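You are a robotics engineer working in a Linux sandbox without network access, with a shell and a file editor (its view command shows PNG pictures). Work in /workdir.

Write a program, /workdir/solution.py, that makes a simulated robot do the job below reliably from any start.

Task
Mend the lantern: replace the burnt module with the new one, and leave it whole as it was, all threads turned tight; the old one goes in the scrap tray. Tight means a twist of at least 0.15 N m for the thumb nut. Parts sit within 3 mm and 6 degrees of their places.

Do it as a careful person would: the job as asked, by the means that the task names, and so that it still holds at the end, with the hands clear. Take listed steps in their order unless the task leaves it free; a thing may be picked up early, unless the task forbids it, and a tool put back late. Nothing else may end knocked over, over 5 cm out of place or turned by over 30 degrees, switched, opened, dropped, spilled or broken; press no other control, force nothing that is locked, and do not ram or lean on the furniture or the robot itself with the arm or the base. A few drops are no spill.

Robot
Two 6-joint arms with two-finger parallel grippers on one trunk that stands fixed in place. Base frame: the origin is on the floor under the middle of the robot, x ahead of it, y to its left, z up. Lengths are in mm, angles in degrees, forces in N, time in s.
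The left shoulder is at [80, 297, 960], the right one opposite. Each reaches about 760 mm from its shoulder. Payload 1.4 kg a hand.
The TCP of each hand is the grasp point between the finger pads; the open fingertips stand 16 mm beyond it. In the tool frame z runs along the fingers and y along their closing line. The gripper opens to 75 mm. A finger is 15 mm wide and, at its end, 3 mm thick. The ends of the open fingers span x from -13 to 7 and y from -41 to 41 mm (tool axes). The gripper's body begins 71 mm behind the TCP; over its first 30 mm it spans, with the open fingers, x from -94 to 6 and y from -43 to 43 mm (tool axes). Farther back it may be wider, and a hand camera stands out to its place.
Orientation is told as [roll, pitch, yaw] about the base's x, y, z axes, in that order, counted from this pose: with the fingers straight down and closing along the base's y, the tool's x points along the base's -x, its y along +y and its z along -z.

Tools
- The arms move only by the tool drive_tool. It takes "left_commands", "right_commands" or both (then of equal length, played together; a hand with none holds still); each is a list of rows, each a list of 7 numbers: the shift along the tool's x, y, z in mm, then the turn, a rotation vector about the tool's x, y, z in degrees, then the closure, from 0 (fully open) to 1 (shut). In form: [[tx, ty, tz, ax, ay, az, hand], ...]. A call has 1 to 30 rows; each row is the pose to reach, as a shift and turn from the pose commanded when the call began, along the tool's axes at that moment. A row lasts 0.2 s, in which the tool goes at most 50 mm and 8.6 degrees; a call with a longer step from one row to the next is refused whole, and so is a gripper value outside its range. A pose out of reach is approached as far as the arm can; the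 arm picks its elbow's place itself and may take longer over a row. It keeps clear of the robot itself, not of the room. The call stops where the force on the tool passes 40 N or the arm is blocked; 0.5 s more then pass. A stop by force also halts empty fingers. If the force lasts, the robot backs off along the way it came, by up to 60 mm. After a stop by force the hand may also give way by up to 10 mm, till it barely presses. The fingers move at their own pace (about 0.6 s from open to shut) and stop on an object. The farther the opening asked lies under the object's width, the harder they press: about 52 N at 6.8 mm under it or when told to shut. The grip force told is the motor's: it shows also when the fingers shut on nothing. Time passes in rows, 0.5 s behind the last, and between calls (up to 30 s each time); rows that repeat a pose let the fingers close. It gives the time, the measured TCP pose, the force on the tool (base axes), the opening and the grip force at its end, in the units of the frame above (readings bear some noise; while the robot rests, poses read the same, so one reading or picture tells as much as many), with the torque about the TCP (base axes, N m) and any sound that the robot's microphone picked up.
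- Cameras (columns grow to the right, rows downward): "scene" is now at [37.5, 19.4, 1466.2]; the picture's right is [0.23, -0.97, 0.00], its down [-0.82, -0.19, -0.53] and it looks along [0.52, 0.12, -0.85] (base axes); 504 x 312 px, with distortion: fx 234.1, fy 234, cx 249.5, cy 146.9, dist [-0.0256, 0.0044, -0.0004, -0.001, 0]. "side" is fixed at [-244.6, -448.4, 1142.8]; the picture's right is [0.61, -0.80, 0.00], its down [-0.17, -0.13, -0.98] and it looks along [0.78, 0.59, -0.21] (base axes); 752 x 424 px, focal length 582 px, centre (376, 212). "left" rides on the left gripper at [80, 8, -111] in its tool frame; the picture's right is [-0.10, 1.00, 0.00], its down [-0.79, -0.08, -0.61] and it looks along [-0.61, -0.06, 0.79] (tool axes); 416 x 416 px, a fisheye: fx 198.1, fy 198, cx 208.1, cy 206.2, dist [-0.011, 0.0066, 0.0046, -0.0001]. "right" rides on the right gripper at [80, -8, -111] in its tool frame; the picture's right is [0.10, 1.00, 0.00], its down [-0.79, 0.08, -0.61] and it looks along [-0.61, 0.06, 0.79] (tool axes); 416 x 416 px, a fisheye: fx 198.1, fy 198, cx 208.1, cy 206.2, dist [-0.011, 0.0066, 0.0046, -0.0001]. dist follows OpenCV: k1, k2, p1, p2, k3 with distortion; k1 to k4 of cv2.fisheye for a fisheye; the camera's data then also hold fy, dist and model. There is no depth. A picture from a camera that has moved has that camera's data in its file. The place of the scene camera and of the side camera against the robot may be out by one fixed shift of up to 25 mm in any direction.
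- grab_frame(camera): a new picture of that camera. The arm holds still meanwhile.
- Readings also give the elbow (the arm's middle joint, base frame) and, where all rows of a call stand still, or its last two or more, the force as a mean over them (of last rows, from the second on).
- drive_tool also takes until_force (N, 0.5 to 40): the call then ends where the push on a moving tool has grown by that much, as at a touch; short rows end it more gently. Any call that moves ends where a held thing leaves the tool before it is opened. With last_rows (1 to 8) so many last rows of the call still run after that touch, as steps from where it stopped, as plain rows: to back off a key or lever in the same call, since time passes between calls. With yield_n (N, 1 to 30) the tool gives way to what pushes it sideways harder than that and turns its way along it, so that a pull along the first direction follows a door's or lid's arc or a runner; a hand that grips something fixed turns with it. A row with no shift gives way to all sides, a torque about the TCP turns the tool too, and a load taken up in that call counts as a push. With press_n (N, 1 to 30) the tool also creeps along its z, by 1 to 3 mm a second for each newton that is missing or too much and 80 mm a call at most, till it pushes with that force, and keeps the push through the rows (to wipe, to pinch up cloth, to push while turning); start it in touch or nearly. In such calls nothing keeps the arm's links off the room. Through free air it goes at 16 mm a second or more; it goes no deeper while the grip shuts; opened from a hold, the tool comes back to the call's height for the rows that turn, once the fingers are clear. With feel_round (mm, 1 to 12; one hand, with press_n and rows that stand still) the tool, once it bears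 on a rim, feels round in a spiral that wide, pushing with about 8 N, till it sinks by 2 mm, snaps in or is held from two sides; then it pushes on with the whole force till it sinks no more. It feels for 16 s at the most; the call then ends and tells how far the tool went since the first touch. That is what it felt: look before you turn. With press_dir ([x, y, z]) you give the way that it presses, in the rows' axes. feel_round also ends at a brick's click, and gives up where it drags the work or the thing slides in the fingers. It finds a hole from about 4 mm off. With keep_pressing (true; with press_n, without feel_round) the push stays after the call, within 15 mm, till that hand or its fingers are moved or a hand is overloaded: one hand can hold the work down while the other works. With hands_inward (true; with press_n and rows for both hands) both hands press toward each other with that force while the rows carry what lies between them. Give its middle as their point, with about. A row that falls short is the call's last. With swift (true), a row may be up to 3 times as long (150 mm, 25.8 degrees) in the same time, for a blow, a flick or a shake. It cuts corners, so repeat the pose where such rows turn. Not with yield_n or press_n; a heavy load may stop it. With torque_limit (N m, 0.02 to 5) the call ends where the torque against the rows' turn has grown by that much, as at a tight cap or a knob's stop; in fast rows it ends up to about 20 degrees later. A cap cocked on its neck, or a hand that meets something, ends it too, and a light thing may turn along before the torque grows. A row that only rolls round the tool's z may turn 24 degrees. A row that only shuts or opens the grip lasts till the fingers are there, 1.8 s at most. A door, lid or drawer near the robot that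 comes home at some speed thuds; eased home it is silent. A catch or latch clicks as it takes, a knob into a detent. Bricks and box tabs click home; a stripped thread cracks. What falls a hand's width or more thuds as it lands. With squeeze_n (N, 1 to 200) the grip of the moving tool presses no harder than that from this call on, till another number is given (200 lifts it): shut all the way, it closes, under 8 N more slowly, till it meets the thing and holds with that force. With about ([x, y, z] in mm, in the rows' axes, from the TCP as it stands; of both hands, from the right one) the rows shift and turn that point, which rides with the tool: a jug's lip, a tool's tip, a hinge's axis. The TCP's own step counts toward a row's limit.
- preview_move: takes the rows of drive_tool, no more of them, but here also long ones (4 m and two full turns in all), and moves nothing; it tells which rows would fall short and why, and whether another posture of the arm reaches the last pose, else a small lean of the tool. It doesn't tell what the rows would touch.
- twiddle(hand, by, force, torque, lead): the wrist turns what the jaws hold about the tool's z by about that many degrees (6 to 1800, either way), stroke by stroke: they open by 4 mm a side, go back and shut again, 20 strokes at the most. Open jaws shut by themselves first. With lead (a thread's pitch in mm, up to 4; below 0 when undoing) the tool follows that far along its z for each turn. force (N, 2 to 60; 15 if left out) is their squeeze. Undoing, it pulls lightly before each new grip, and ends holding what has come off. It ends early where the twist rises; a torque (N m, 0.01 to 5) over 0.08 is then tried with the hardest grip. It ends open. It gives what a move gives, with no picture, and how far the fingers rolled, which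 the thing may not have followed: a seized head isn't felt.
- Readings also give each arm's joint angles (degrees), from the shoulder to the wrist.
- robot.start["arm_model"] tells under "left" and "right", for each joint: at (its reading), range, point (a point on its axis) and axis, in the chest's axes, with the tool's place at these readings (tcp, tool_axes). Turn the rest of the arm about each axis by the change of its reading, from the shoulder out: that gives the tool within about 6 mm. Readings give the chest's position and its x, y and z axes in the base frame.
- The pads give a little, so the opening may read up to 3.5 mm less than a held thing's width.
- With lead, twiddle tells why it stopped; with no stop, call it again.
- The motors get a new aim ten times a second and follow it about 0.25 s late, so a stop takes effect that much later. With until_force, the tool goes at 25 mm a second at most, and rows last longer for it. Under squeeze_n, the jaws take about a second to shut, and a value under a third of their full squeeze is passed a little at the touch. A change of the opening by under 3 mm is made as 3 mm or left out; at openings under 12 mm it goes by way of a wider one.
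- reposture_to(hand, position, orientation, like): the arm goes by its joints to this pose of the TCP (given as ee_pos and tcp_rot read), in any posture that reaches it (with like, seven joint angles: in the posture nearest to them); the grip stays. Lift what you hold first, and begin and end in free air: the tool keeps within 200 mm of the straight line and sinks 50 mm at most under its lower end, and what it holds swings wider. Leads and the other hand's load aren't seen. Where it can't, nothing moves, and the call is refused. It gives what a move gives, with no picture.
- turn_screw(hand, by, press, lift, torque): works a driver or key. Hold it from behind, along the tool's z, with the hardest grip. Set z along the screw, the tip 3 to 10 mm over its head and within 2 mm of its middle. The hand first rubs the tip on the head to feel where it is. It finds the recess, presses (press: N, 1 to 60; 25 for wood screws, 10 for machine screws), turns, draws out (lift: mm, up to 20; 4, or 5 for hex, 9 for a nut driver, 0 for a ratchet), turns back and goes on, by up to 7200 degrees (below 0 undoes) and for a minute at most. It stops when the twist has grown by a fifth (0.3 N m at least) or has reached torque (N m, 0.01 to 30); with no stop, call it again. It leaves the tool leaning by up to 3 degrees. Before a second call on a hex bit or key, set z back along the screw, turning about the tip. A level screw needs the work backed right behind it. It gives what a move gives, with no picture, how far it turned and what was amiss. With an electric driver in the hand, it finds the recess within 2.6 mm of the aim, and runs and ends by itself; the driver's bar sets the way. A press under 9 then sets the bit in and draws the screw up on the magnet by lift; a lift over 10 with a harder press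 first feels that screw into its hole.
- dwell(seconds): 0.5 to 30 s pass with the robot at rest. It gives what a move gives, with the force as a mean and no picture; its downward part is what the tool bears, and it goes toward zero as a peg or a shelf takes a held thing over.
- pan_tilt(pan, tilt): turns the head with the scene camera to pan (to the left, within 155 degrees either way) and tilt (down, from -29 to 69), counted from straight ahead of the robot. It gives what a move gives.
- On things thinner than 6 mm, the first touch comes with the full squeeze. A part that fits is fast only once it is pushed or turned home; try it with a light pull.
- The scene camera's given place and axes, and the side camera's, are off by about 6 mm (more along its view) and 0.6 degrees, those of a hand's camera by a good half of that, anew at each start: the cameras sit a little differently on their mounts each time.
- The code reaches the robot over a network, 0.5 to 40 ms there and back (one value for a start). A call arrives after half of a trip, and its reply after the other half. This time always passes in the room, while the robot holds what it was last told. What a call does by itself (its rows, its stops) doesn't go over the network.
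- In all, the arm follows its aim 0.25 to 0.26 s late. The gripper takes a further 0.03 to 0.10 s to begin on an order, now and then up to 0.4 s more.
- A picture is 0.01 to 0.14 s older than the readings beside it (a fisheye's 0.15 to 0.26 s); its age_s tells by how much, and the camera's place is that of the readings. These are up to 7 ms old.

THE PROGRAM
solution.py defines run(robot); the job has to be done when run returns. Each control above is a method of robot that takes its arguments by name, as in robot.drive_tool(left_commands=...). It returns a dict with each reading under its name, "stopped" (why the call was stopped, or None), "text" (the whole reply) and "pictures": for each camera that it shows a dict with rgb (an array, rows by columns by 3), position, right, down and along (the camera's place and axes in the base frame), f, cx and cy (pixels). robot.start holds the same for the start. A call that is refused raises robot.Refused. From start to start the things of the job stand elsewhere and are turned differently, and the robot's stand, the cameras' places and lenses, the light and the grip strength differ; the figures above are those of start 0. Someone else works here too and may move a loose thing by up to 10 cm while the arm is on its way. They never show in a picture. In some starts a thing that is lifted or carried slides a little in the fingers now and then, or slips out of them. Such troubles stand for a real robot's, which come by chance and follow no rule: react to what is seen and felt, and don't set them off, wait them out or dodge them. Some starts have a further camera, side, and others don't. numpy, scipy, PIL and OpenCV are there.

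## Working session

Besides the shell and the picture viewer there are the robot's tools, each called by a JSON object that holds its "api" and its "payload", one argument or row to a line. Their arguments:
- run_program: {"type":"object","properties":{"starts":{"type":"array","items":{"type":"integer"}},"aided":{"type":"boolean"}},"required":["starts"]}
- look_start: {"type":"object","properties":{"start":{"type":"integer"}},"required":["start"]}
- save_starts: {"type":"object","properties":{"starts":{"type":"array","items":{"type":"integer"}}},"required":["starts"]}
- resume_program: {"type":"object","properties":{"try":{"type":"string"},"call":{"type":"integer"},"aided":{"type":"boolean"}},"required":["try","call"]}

Start 0 reads:
t: 0.0
left_ee_pos: [294.9, 265.5, 1005.7]
left_tcp_rot: [0.6, -0.5, -0.1]
left_ft_force: [0.0, 0.9, 0.3]
left_wrist_torque: [-0.03, -0.01, 0.0]
left_opening: 75.0
left_grasp_force: 0.0
left_joint angles: [7.5, 1.8, 0.0, 96.9, 81.0, 90.7, 7.4]
left_elbow: [88.0, 296.1, 1224.0]
right_ee_pos: [398.0, -301.2, 883.8]
right_tcp_rot: [-0.6, -0.2, 0.5]
right_ft_force: [0.5, 0.0, -0.2]
right_wrist_torque: [0.0, 0.05, 0.0]
right_opening: 75.0
right_grasp_force: 0.1
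right_joint angles: [0.1, 26.8, 0.0, 93.4, 59.6, 90.6, -0.4]
right_elbow: [199.0, -299.9, 1195.9]
chest position: [-0.0, -0.0, 959.9]
chest axes: [[1.0, 0.0, 0.0], [0.0, 1.0, 0.0], [0.0, 0.0, 1.0]]
head pan, tilt: [13.1, 57.7]
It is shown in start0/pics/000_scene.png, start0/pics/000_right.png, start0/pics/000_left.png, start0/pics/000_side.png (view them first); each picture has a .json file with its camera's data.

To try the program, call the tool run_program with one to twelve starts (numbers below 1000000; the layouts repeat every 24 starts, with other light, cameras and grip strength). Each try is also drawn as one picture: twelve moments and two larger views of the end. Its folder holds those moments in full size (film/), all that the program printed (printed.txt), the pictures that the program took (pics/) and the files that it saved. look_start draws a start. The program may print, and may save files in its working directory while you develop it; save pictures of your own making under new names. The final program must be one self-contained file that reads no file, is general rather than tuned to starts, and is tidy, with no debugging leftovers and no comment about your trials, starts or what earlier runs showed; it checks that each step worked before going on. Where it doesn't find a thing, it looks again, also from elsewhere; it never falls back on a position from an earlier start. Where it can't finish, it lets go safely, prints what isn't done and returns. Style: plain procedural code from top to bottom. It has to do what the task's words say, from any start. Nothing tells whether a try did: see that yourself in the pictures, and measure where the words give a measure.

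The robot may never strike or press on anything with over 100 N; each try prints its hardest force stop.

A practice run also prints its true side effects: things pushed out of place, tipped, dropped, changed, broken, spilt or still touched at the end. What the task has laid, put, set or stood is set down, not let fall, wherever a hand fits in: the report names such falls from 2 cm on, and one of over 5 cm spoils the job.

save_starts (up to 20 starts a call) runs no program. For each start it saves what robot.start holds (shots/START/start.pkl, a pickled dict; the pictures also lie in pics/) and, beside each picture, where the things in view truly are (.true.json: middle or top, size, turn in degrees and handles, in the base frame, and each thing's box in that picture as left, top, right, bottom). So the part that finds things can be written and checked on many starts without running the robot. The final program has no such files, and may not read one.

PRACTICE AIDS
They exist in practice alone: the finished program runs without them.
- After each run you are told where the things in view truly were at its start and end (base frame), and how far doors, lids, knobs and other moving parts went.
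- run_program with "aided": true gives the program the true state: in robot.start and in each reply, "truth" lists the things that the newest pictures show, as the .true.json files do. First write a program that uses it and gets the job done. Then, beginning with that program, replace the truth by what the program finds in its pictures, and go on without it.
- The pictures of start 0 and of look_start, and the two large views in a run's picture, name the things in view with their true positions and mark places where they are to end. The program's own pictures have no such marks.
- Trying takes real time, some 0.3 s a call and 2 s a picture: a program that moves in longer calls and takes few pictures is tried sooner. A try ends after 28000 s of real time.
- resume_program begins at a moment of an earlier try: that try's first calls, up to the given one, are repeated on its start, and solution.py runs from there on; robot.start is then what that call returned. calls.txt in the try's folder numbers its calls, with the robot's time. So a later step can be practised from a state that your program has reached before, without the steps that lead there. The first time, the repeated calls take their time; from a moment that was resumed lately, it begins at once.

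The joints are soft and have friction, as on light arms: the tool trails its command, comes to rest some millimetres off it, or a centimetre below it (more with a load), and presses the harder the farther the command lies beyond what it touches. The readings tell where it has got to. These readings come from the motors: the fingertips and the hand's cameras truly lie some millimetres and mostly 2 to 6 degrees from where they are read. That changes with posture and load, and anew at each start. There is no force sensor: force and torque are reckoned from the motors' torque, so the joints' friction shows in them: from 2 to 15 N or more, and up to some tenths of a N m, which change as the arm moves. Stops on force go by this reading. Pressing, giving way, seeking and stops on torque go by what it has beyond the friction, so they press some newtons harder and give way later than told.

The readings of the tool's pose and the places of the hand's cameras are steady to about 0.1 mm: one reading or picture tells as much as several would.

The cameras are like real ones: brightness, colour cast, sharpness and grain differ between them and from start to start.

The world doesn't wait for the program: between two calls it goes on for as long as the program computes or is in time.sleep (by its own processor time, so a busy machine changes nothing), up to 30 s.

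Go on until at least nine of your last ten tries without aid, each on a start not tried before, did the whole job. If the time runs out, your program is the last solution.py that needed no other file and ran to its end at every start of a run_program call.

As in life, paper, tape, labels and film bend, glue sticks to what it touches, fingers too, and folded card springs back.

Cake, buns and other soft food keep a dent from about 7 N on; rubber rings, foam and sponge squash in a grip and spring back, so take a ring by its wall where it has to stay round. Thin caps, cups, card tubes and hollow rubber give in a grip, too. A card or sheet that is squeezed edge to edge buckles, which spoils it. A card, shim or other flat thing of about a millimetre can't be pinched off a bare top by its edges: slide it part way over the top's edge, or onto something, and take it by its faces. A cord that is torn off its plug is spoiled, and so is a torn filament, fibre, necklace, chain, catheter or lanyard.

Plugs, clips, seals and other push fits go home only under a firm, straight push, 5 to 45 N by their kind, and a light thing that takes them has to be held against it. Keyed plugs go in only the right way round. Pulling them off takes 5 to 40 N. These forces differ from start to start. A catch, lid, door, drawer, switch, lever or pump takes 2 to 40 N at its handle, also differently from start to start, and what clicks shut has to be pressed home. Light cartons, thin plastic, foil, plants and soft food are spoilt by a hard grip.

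```bash
cd /workdir; ls -laR . | head -50; cat start0/pics/*.json; nproc; free -g; python3 -V
```

```text
.:
total 16
drwxr-xr-x  4 agent agent 4096 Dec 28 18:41 .
drwxr-xr-x 22 root  root  4096 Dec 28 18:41 ..
drwxr-xr-x  2 agent agent 4096 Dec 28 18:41 pics
drwxr-xr-x  3 agent agent 4096 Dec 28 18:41 start0

./pics:
total 8
drwxr-xr-x 2 agent agent 4096 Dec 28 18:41 .
drwxr-xr-x 4 agent agent 4096 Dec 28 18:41 ..

./start0:
total 12
drwxr-xr-x 3 agent agent 4096 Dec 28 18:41 .
drwxr-xr-x 4 agent agent 4096 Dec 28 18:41 ..
drwxr-xr-x 2 agent agent 4096 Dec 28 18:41 pics

./start0/pics:
total 1184
drwxr-xr-x 2 agent agent   4096 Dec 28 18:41 .
drwxr-xr-x 3 agent agent   4096 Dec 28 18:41 ..
-rw-r--r-- 1 agent agent    272 Jan  1  1970 000_left.json
-rw-r--r-- 1 agent agent 224533 Jan  1  1970 000_left.png
-rw-r--r-- 1 agent agent    273 Jan  1  1970 000_right.json
-rw-r--r-- 1 agent agent 258854 Jan  1  1970 000_right.png
-rw-r--r-- 1 agent agent    272 Jan  1  1970 000_scene.json
-rw-r--r-- 1 agent agent 245568 Jan  1  1970 000_scene.png
-rw-r--r-- 1 agent agent    195 Jan  1  1970 000_side.json
-rw-r--r-- 1 agent agent 452948 Jan  1  1970 000_side.png
{"position": [212.6, 272.3, 1116.3], "right": [0.0986, 0.9951, 0.0116], "down": [0.7812, -0.0846, 0.6184], "along": [0.6164, -0.0519, -0.7857], "f": 198.1, "cx": 208.1, "cy": 206.2, "fy": 198.0, "dist": [-0.011, 0.0066, 0.0046, -0.0001], "model": "fisheye", "age_s": 0.23}{"position": [316.5, -308.4, 995.0], "right": [-0.1057, 0.9944, -0.0103], "down": [0.7837, 0.0896, 0.6147], "along": [0.6122, 0.0569, -0.7887], "f": 198.1, "cx": 208.1, "cy": 206.2, "fy": 198.0, "dist": [-0.011, 0.0066, 0.0046, -0.0001], "model": "fisheye", "age_s": 0.152}{"position": [37.5, 19.4, 1466.2], "right": [0.2264, -0.974, 0.0], "down": [-0.8237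, -0.1914, -0.5338], "along": [0.5199, 0.1208, -0.8456], "f": 234.1, "cx": 249.5, "cy": 146.9, "fy": 234.0, "dist": [-0.0256, 0.0044, -0.0004, -0.001, 0], "model": "radial", "age_s": 0.106}{"position": [-244.6, -448.4, 1142.8], "right": [0.6053, -0.796, 0.0], "down": [-0.1696, -0.1289, -0.977], "along": [0.7777, 0.5914, -0.213], "f": 582.5, "cx": 376.0, "cy": 212.0, "age_s": 0.094}2
               total        used        free      shared  buff/cache   available
Mem:               3           0           3           0           0           3
Swap:              0           0           0
Python 3.13.15
```

View /workdir/start0/pics/000_scene.png

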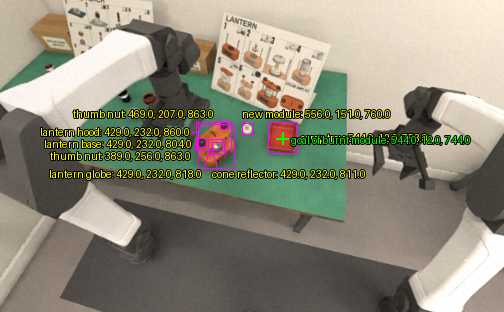

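View /workdir/start0/pics/000_right.png

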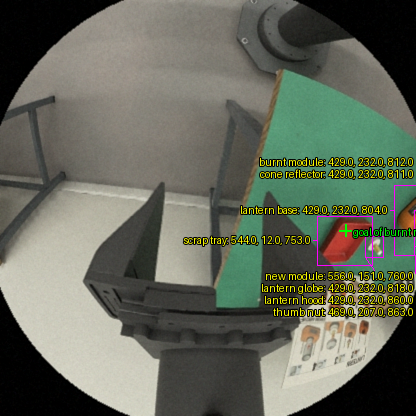

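View /workdir/start0/pics/000_left.png

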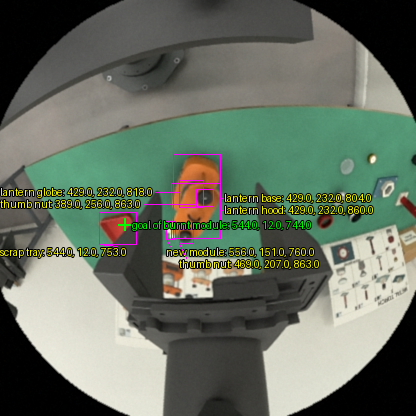

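View /workdir/start0/pics/000_side.png

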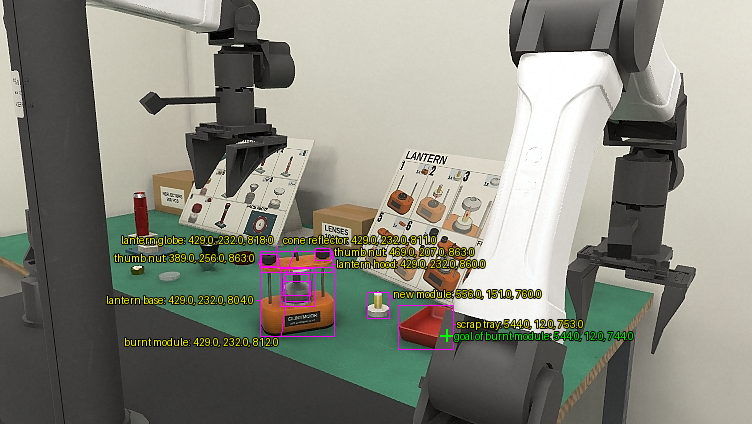

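{"api": "save_starts", "payload": {
  "starts": [0,1,2,3,4,5,6,7,8,9,10,11,12,13,14,15,16,17,18,19]
}}

```text
shots/0: start.pkl, pics/000_scene.true.json, pics/000_right.true.json, pics/000_left.true.json, pics/000_side.true.json
shots/1: start.pkl, pics/000_scene.true.json, pics/000_right.true.json, pics/000_left.true.json, pics/000_side.true.json
shots/2: start.pkl, pics/000_scene.true.json, pics/000_right.true.json, pics/000_left.true.json, pics/000_side.true.json
shots/3: start.pkl, pics/000_scene.true.json, pics/000_right.true.json, pics/000_left.true.json, pics/000_side.true.json
shots/4: start.pkl, pics/000_scene.true.json, pics/000_right.true.json, pics/000_left.true.json, pics/000_side.true.json
shots/5: start.pkl, pics/000_scene.true.json, pics/000_right.true.json, pics/000_left.true.json, pics/000_side.true.json
shots/6: start.pkl, pics/000_scene.true.json, pics/000_right.true.json, pics/000_left.true.json, pics/000_side.true.json
shots/7: start.pkl, pics/000_scene.true.json, pics/000_right.true.json, pics/000_left.true.json, pics/000_side.true.json
shots/8: start.pkl, pics/000_scene.true.json, pics/000_right.true.json, pics/000_left.true.json, pics/000_side.true.json
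shots/9: start.pkl, pics/000_scene.true.json, pics/000_right.true.json, pics/000_left.true.json, pics/000_side.true.json
shots/10: start.pkl, pics/000_scene.true.json, pics/000_right.true.json, pics/000_left.true.json, pics/000_side.true.json
shots/11: start.pkl, pics/000_scene.true.json, pics/000_right.true.json, pics/000_left.true.json, pics/000_side.true.json
shots/12: start.pkl, pics/000_scene.true.json, pics/000_right.true.json, pics/000_left.true.json, pics/000_side.true.json
shots/13: start.pkl, pics/000_scene.true.json, pics/000_right.true.json, pics/000_left.true.json, pics/000_side.true.json
shots/14: start.pkl, pics/000_scene.true.json, pics/000_right.true.json, pics/000_left.true.json, pics/000_side.true.json
shots/15: start.pkl, pics/000_scene.true.json, pics/000_right.true.json, pics/000_left.true.json, pics/000_side.true.json
shots/16: start.pkl, pics/000_scene.true.json, pics/000_right.true.json, pics/000_left.true.json, pics/000_side.true.json
shots/17: start.pkl, pics/000_scene.true.json, pics/000_right.true.json, pics/000_left.true.json, pics/000_side.true.json
shots/18: start.pkl, pics/000_scene.true.json, pics/000_right.true.json, pics/000_left.true.json, pics/000_side.true.json
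shots/19: start.pkl, pics/000_scene.true.json, pics/000_right.true.json, pics/000_left.true.json, pics/000_side.true.json
```

{"api": "save_starts", "payload": {
  "starts": [20,21,22,23]
}}

```text
shots/20: start.pkl, pics/000_scene.true.json, pics/000_right.true.json, pics/000_left.true.json, pics/000_side.true.json
shots/21: start.pkl, pics/000_scene.true.json, pics/000_right.true.json, pics/000_left.true.json, pics/000_side.true.json
shots/22: start.pkl, pics/000_scene.true.json, pics/000_right.true.json, pics/000_left.true.json, pics/000_side.true.json
shots/23: start.pkl, pics/000_scene.true.json, pics/000_right.true.json, pics/000_left.true.json, pics/000_side.true.json
```

```bash
cd /workdir; ls shots/0 shots/0/pics; cat shots/0/pics/000_side.true.json; echo; python3 -c "
import pickle, numpy as np
d=pickle.load(open('shots/0/start.pkl','rb'))
for k,v in d.items():
    if k=='pictures':
        for c,p in v.items(): print(c,{a:(b.shape if a=='rgb' else b) for a,b in p.items()})
    else: print(k, v)
"; pip list 2>/dev/null
```

```text
shots/0:
pics
start.pkl

shots/0/pics:
000_left.json
000_left.png
000_left.true.json
000_right.json
000_right.png
000_right.true.json
000_scene.json
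000_scene.png
000_scene.true.json
000_side.json
000_side.png
000_side.true.json
{"time_s": 0.0, "things": [{"name": "lantern base", "centre": [429.0, 232.0, 804.0], "size": [124.0, 72.0, 128.0], "yaw": -31.0, "tilt": 0, "foot_top_z": [740.0, 868.0], "box": [260, 267, 334, 336]}, {"name": "new module", "centre": [556.0, 151.0, 760.0], "size": [40.0, 40.0, 40.0], "yaw": 125.0, "tilt": 0, "foot_top_z": [740.0, 780.0], "box": [367, 292, 389, 318]}, {"name": "cone reflector", "centre": [429.0, 232.0, 811.0], "size": [46.0, 44.0, 16.0], "yaw": -31.0, "tilt": 0, "foot_top_z": [803.0, 819.0], "box": [283, 281, 310, 295]}, {"name": "lantern globe", "centre": [429.0, 232.0, 818.0], "size": [57.0, 57.0, 64.0], "yaw": -31.0, "tilt": 0, "foot_top_z": [786.0, 850.0], "box": [280, 268, 314, 306]}, {"name": "lantern hood", "centre": [429.0, 232.0, 860.0], "size": [122.0, 58.0, 31.0], "yaw": -31.0, "tilt": 0, "foot_top_z": [844.0, 875.0], "box": [260, 251, 332, 272]}, {"name": "thumb nut", "centre": [389.0, 256.0, 863.0], "size": [24.0, 24.0, 15.0], "yaw": -31.0, "tilt": 0, "foot_top_z": [856.0, 871.0], "box": [261, 254, 276, 266]}, {"name": "thumb nut", "centre": [469.0, 207.0, 863.0], "size": [24.0, 24.0, 15.0], "yaw": -31.0, "tilt": 0, "foot_top_z": [856.0, 871.0], "box": [315, 248, 330, 260]}, {"name": "burnt module", "centre": [429.0, 232.0, 812.0], "size": [40.0, 40.0, 40.0], "yaw": -31.0, "tilt": 0, "foot_top_z": [792.0, 832.0], "box": [285, 274, 309, 301]}, {"name": "scrap tray", "top": [544.0, 12.0, 744.0], "size": [104.0, 84.0], "yaw": -176.0}, {"name": "scrap tray", "centre": [544.0, 12.0, 753.0], "size": [120.0, 100.0, 26.0], "yaw": -176.0, "tilt": 0, "foot_top_z": [740.0, 766.0], "box": [398, 305, 453, 349]}]}
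stopped None
text t: 0.0
left_ee_pos: [294.9, 265.5, 1005.7]
left_tcp_rot: [0.6, -0.5, -0.1]
left_ft_force: [0.0, 0.9, 0.3]
left_wrist_torque: [-0.03, -0.01, 0.0]
left_opening: 75.0
left_grasp_force: 0.0
left_joint angles: [7.5, 1.8, 0.0, 96.9, 81.0, 90.7, 7.4]
left_elbow: [88.0, 296.1, 1224.0]
right_ee_pos: [398.0, -301.2, 883.8]
right_tcp_rot: [-0.6, -0.2, 0.5]
right_ft_force: [0.5, 0.0, -0.2]
right_wrist_torque: [0.0, 0.05, 0.0]
right_opening: 75.0
right_grasp_force: 0.1
right_joint angles: [0.1, 26.8, 0.0, 93.4, 59.6, 90.6, -0.4]
right_elbow: [199.0, -299.9, 1195.9]
chest position: [-0.0, -0.0, 959.9]
chest axes: [[1.0, 0.0, 0.0], [0.0, 1.0, 0.0], [0.0, 0.0, 1.0]]
head pan, tilt: [13.1, 57.7]
t 0.0
left_ee_pos [294.9, 265.5, 1005.7]
left_tcp_rot [0.6, -0.5, -0.1]
left_ft_force [0.0, 0.9, 0.3]
left_wrist_torque [-0.03, -0.01, 0.0]
left_opening 75.0
left_grasp_force 0.0
left_joint angles [7.5, 1.8, 0.0, 96.9, 81.0, 90.7, 7.4]
left_elbow [88.0, 296.1, 1224.0]
right_ee_pos [398.0, -301.2, 883.8]
right_tcp_rot [-0.6, -0.2, 0.5]
right_ft_force [0.5, 0.0, -0.2]
right_wrist_torque [0.0, 0.05, 0.0]
right_opening 75.0
right_grasp_force 0.1
right_joint angles [0.1, 26.8, 0.0, 93.4, 59.6, 90.6, -0.4]
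right_elbow [199.0, -299.9, 1195.9]
chest position [-0.0, -0.0, 959.9]
chest axes [[1.0, 0.0, 0.0], [0.0, 1.0, 0.0], [0.0, 0.0, 1.0]]
head pan, tilt [13.1, 57.7]
scene {'position': array([  37.5,   19.4, 1466.2]), 'right': array([ 0.2264, -0.974 ,  0.    ]), 'down': array([-0.8237, -0.1914, -0.5338]), 'along': array([ 0.5199,  0.1208, -0.8456]), 'f': 234.1, 'cx': 249.5, 'cy': 146.9, 'fy': 234.0, 'dist': array([-0.0256,  0.0044, -0.0004, -0.001 ,  0.    ]), 'model': 'radial', 'age_s': 0.106, 'rgb': (312, 504, 3)}
right {'position': array([ 316.5, -308.4,  995. ]), 'right': array([-0.1057,  0.9944, -0.0103]), 'down': array([0.7837, 0.0896, 0.6147]), 'along': array([ 0.6122,  0.0569, -0.7887]), 'f': 198.1, 'cx': 208.1, 'cy': 206.2, 'fy': 198.0, 'dist': array([-0.011 ,  0.0066,  0.0046, -0.0001]), 'model': 'fisheye', 'age_s': 0.152, 'rgb': (416, 416, 3)}
left {'position': array([ 212.6,  272.3, 1116.3]), 'right': array([0.0986, 0.9951, 0.0116]), 'down': array([ 0.7812, -0.0846,  0.6184]), 'along': array([ 0.6164, -0.0519, -0.7857]), 'f': 198.1, 'cx': 208.1, 'cy': 206.2, 'fy': 198.0, 'dist': array([-0.011 ,  0.0066,  0.0046, -0.0001]), 'model': 'fisheye', 'age_s': 0.23, 'rgb': (416, 416, 3)}
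side {'position': array([-244.6, -448.4, 1142.8]), 'right': array([ 0.6053, -0.796 ,  0.    ]), 'down': array([-0.1696, -0.1289, -0.977 ]), 'along': array([ 0.7777,  0.5914, -0.213 ]), 'f': 582.5, 'cx': 376.0, 'cy': 212.0, 'age_s': 0.094, 'rgb': (424, 752, 3)}
arm_model {'left': {'at': [7.48, 1.76, 0.01, 96.87, 80.96, 90.67, 7.43], 'range': [[-148.0, 173.0], [-88.0, 118.0], [0.0, 0.0], [2.0, 175.0], [-88.0, 88.0], [2.0, 178.0], [-118.0, 118.0]], 'point': [[60.0, 300.0, -40.9], [79.8, 297.4, 0.0], [79.8, 297.4, 0.0], [87.9, 296.3, 263.9], [336.9, 263.6, 286.5], [376.6, 258.4, 212.7], [337.8, 263.9, 177.2]], 'axis': [[0.0, 0.0, -1.0], [0.1302, 0.9915, 0.0], [0.0, 0.0, 0.0], [0.1302, 0.9915, 0.0], [0.1302, 0.9915, 0.0], [0.9915, -0.1302, 0.0073], [-0.0088, -0.0107, 0.9999]], 'slides': [False, False, False, False, False, False, False], 'tcp': [294.9, 265.4, 45.8], 'tool_axes': [[-1.0, 0.001, -0.0088], [0.0009, 0.9999, 0.0107], [0.0088, 0.0107, -0.9999]]}, 'right': {'at': [0.12, 26.79, 0.0, 93.43, 59.56, 90.58, -0.39], 'range': [[-148.0, 173.0], [-88.0, 118.0], [0.0, 0.0], [2.0, 175.0], [-88.0, 88.0], [2.0, 178.0], [-118.0, 118.0]], 'point': [[60.0, -300.0, -40.9], [80.0, -299.9, 0.0], [80.0, -299.9, 0.0], [199.0, -299.7, 235.7], [440.9, -299.2, 164.2], [480.7, -299.1, 90.3], [441.3, -299.5, 54.9]], 'axis': [[0.0, 0.0, 1.0], [-0.0021, 1.0, 0.0], [0.0, 0.0, 0.0], [-0.0021, 1.0, 0.0], [-0.0021, 1.0, 0.0], [-1.0, -0.0021, -0.0038], [0.0038, -0.0101, -0.9999]], 'slides': [False, False, False, False, False, False, False], 'tcp': [397.8, -301.3, -76.3], 'tool_axes': [[-1.0, -0.009, -0.0037], [-0.009, 0.9999, -0.0101], [0.0038, -0.0101, -0.9999]]}}
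```

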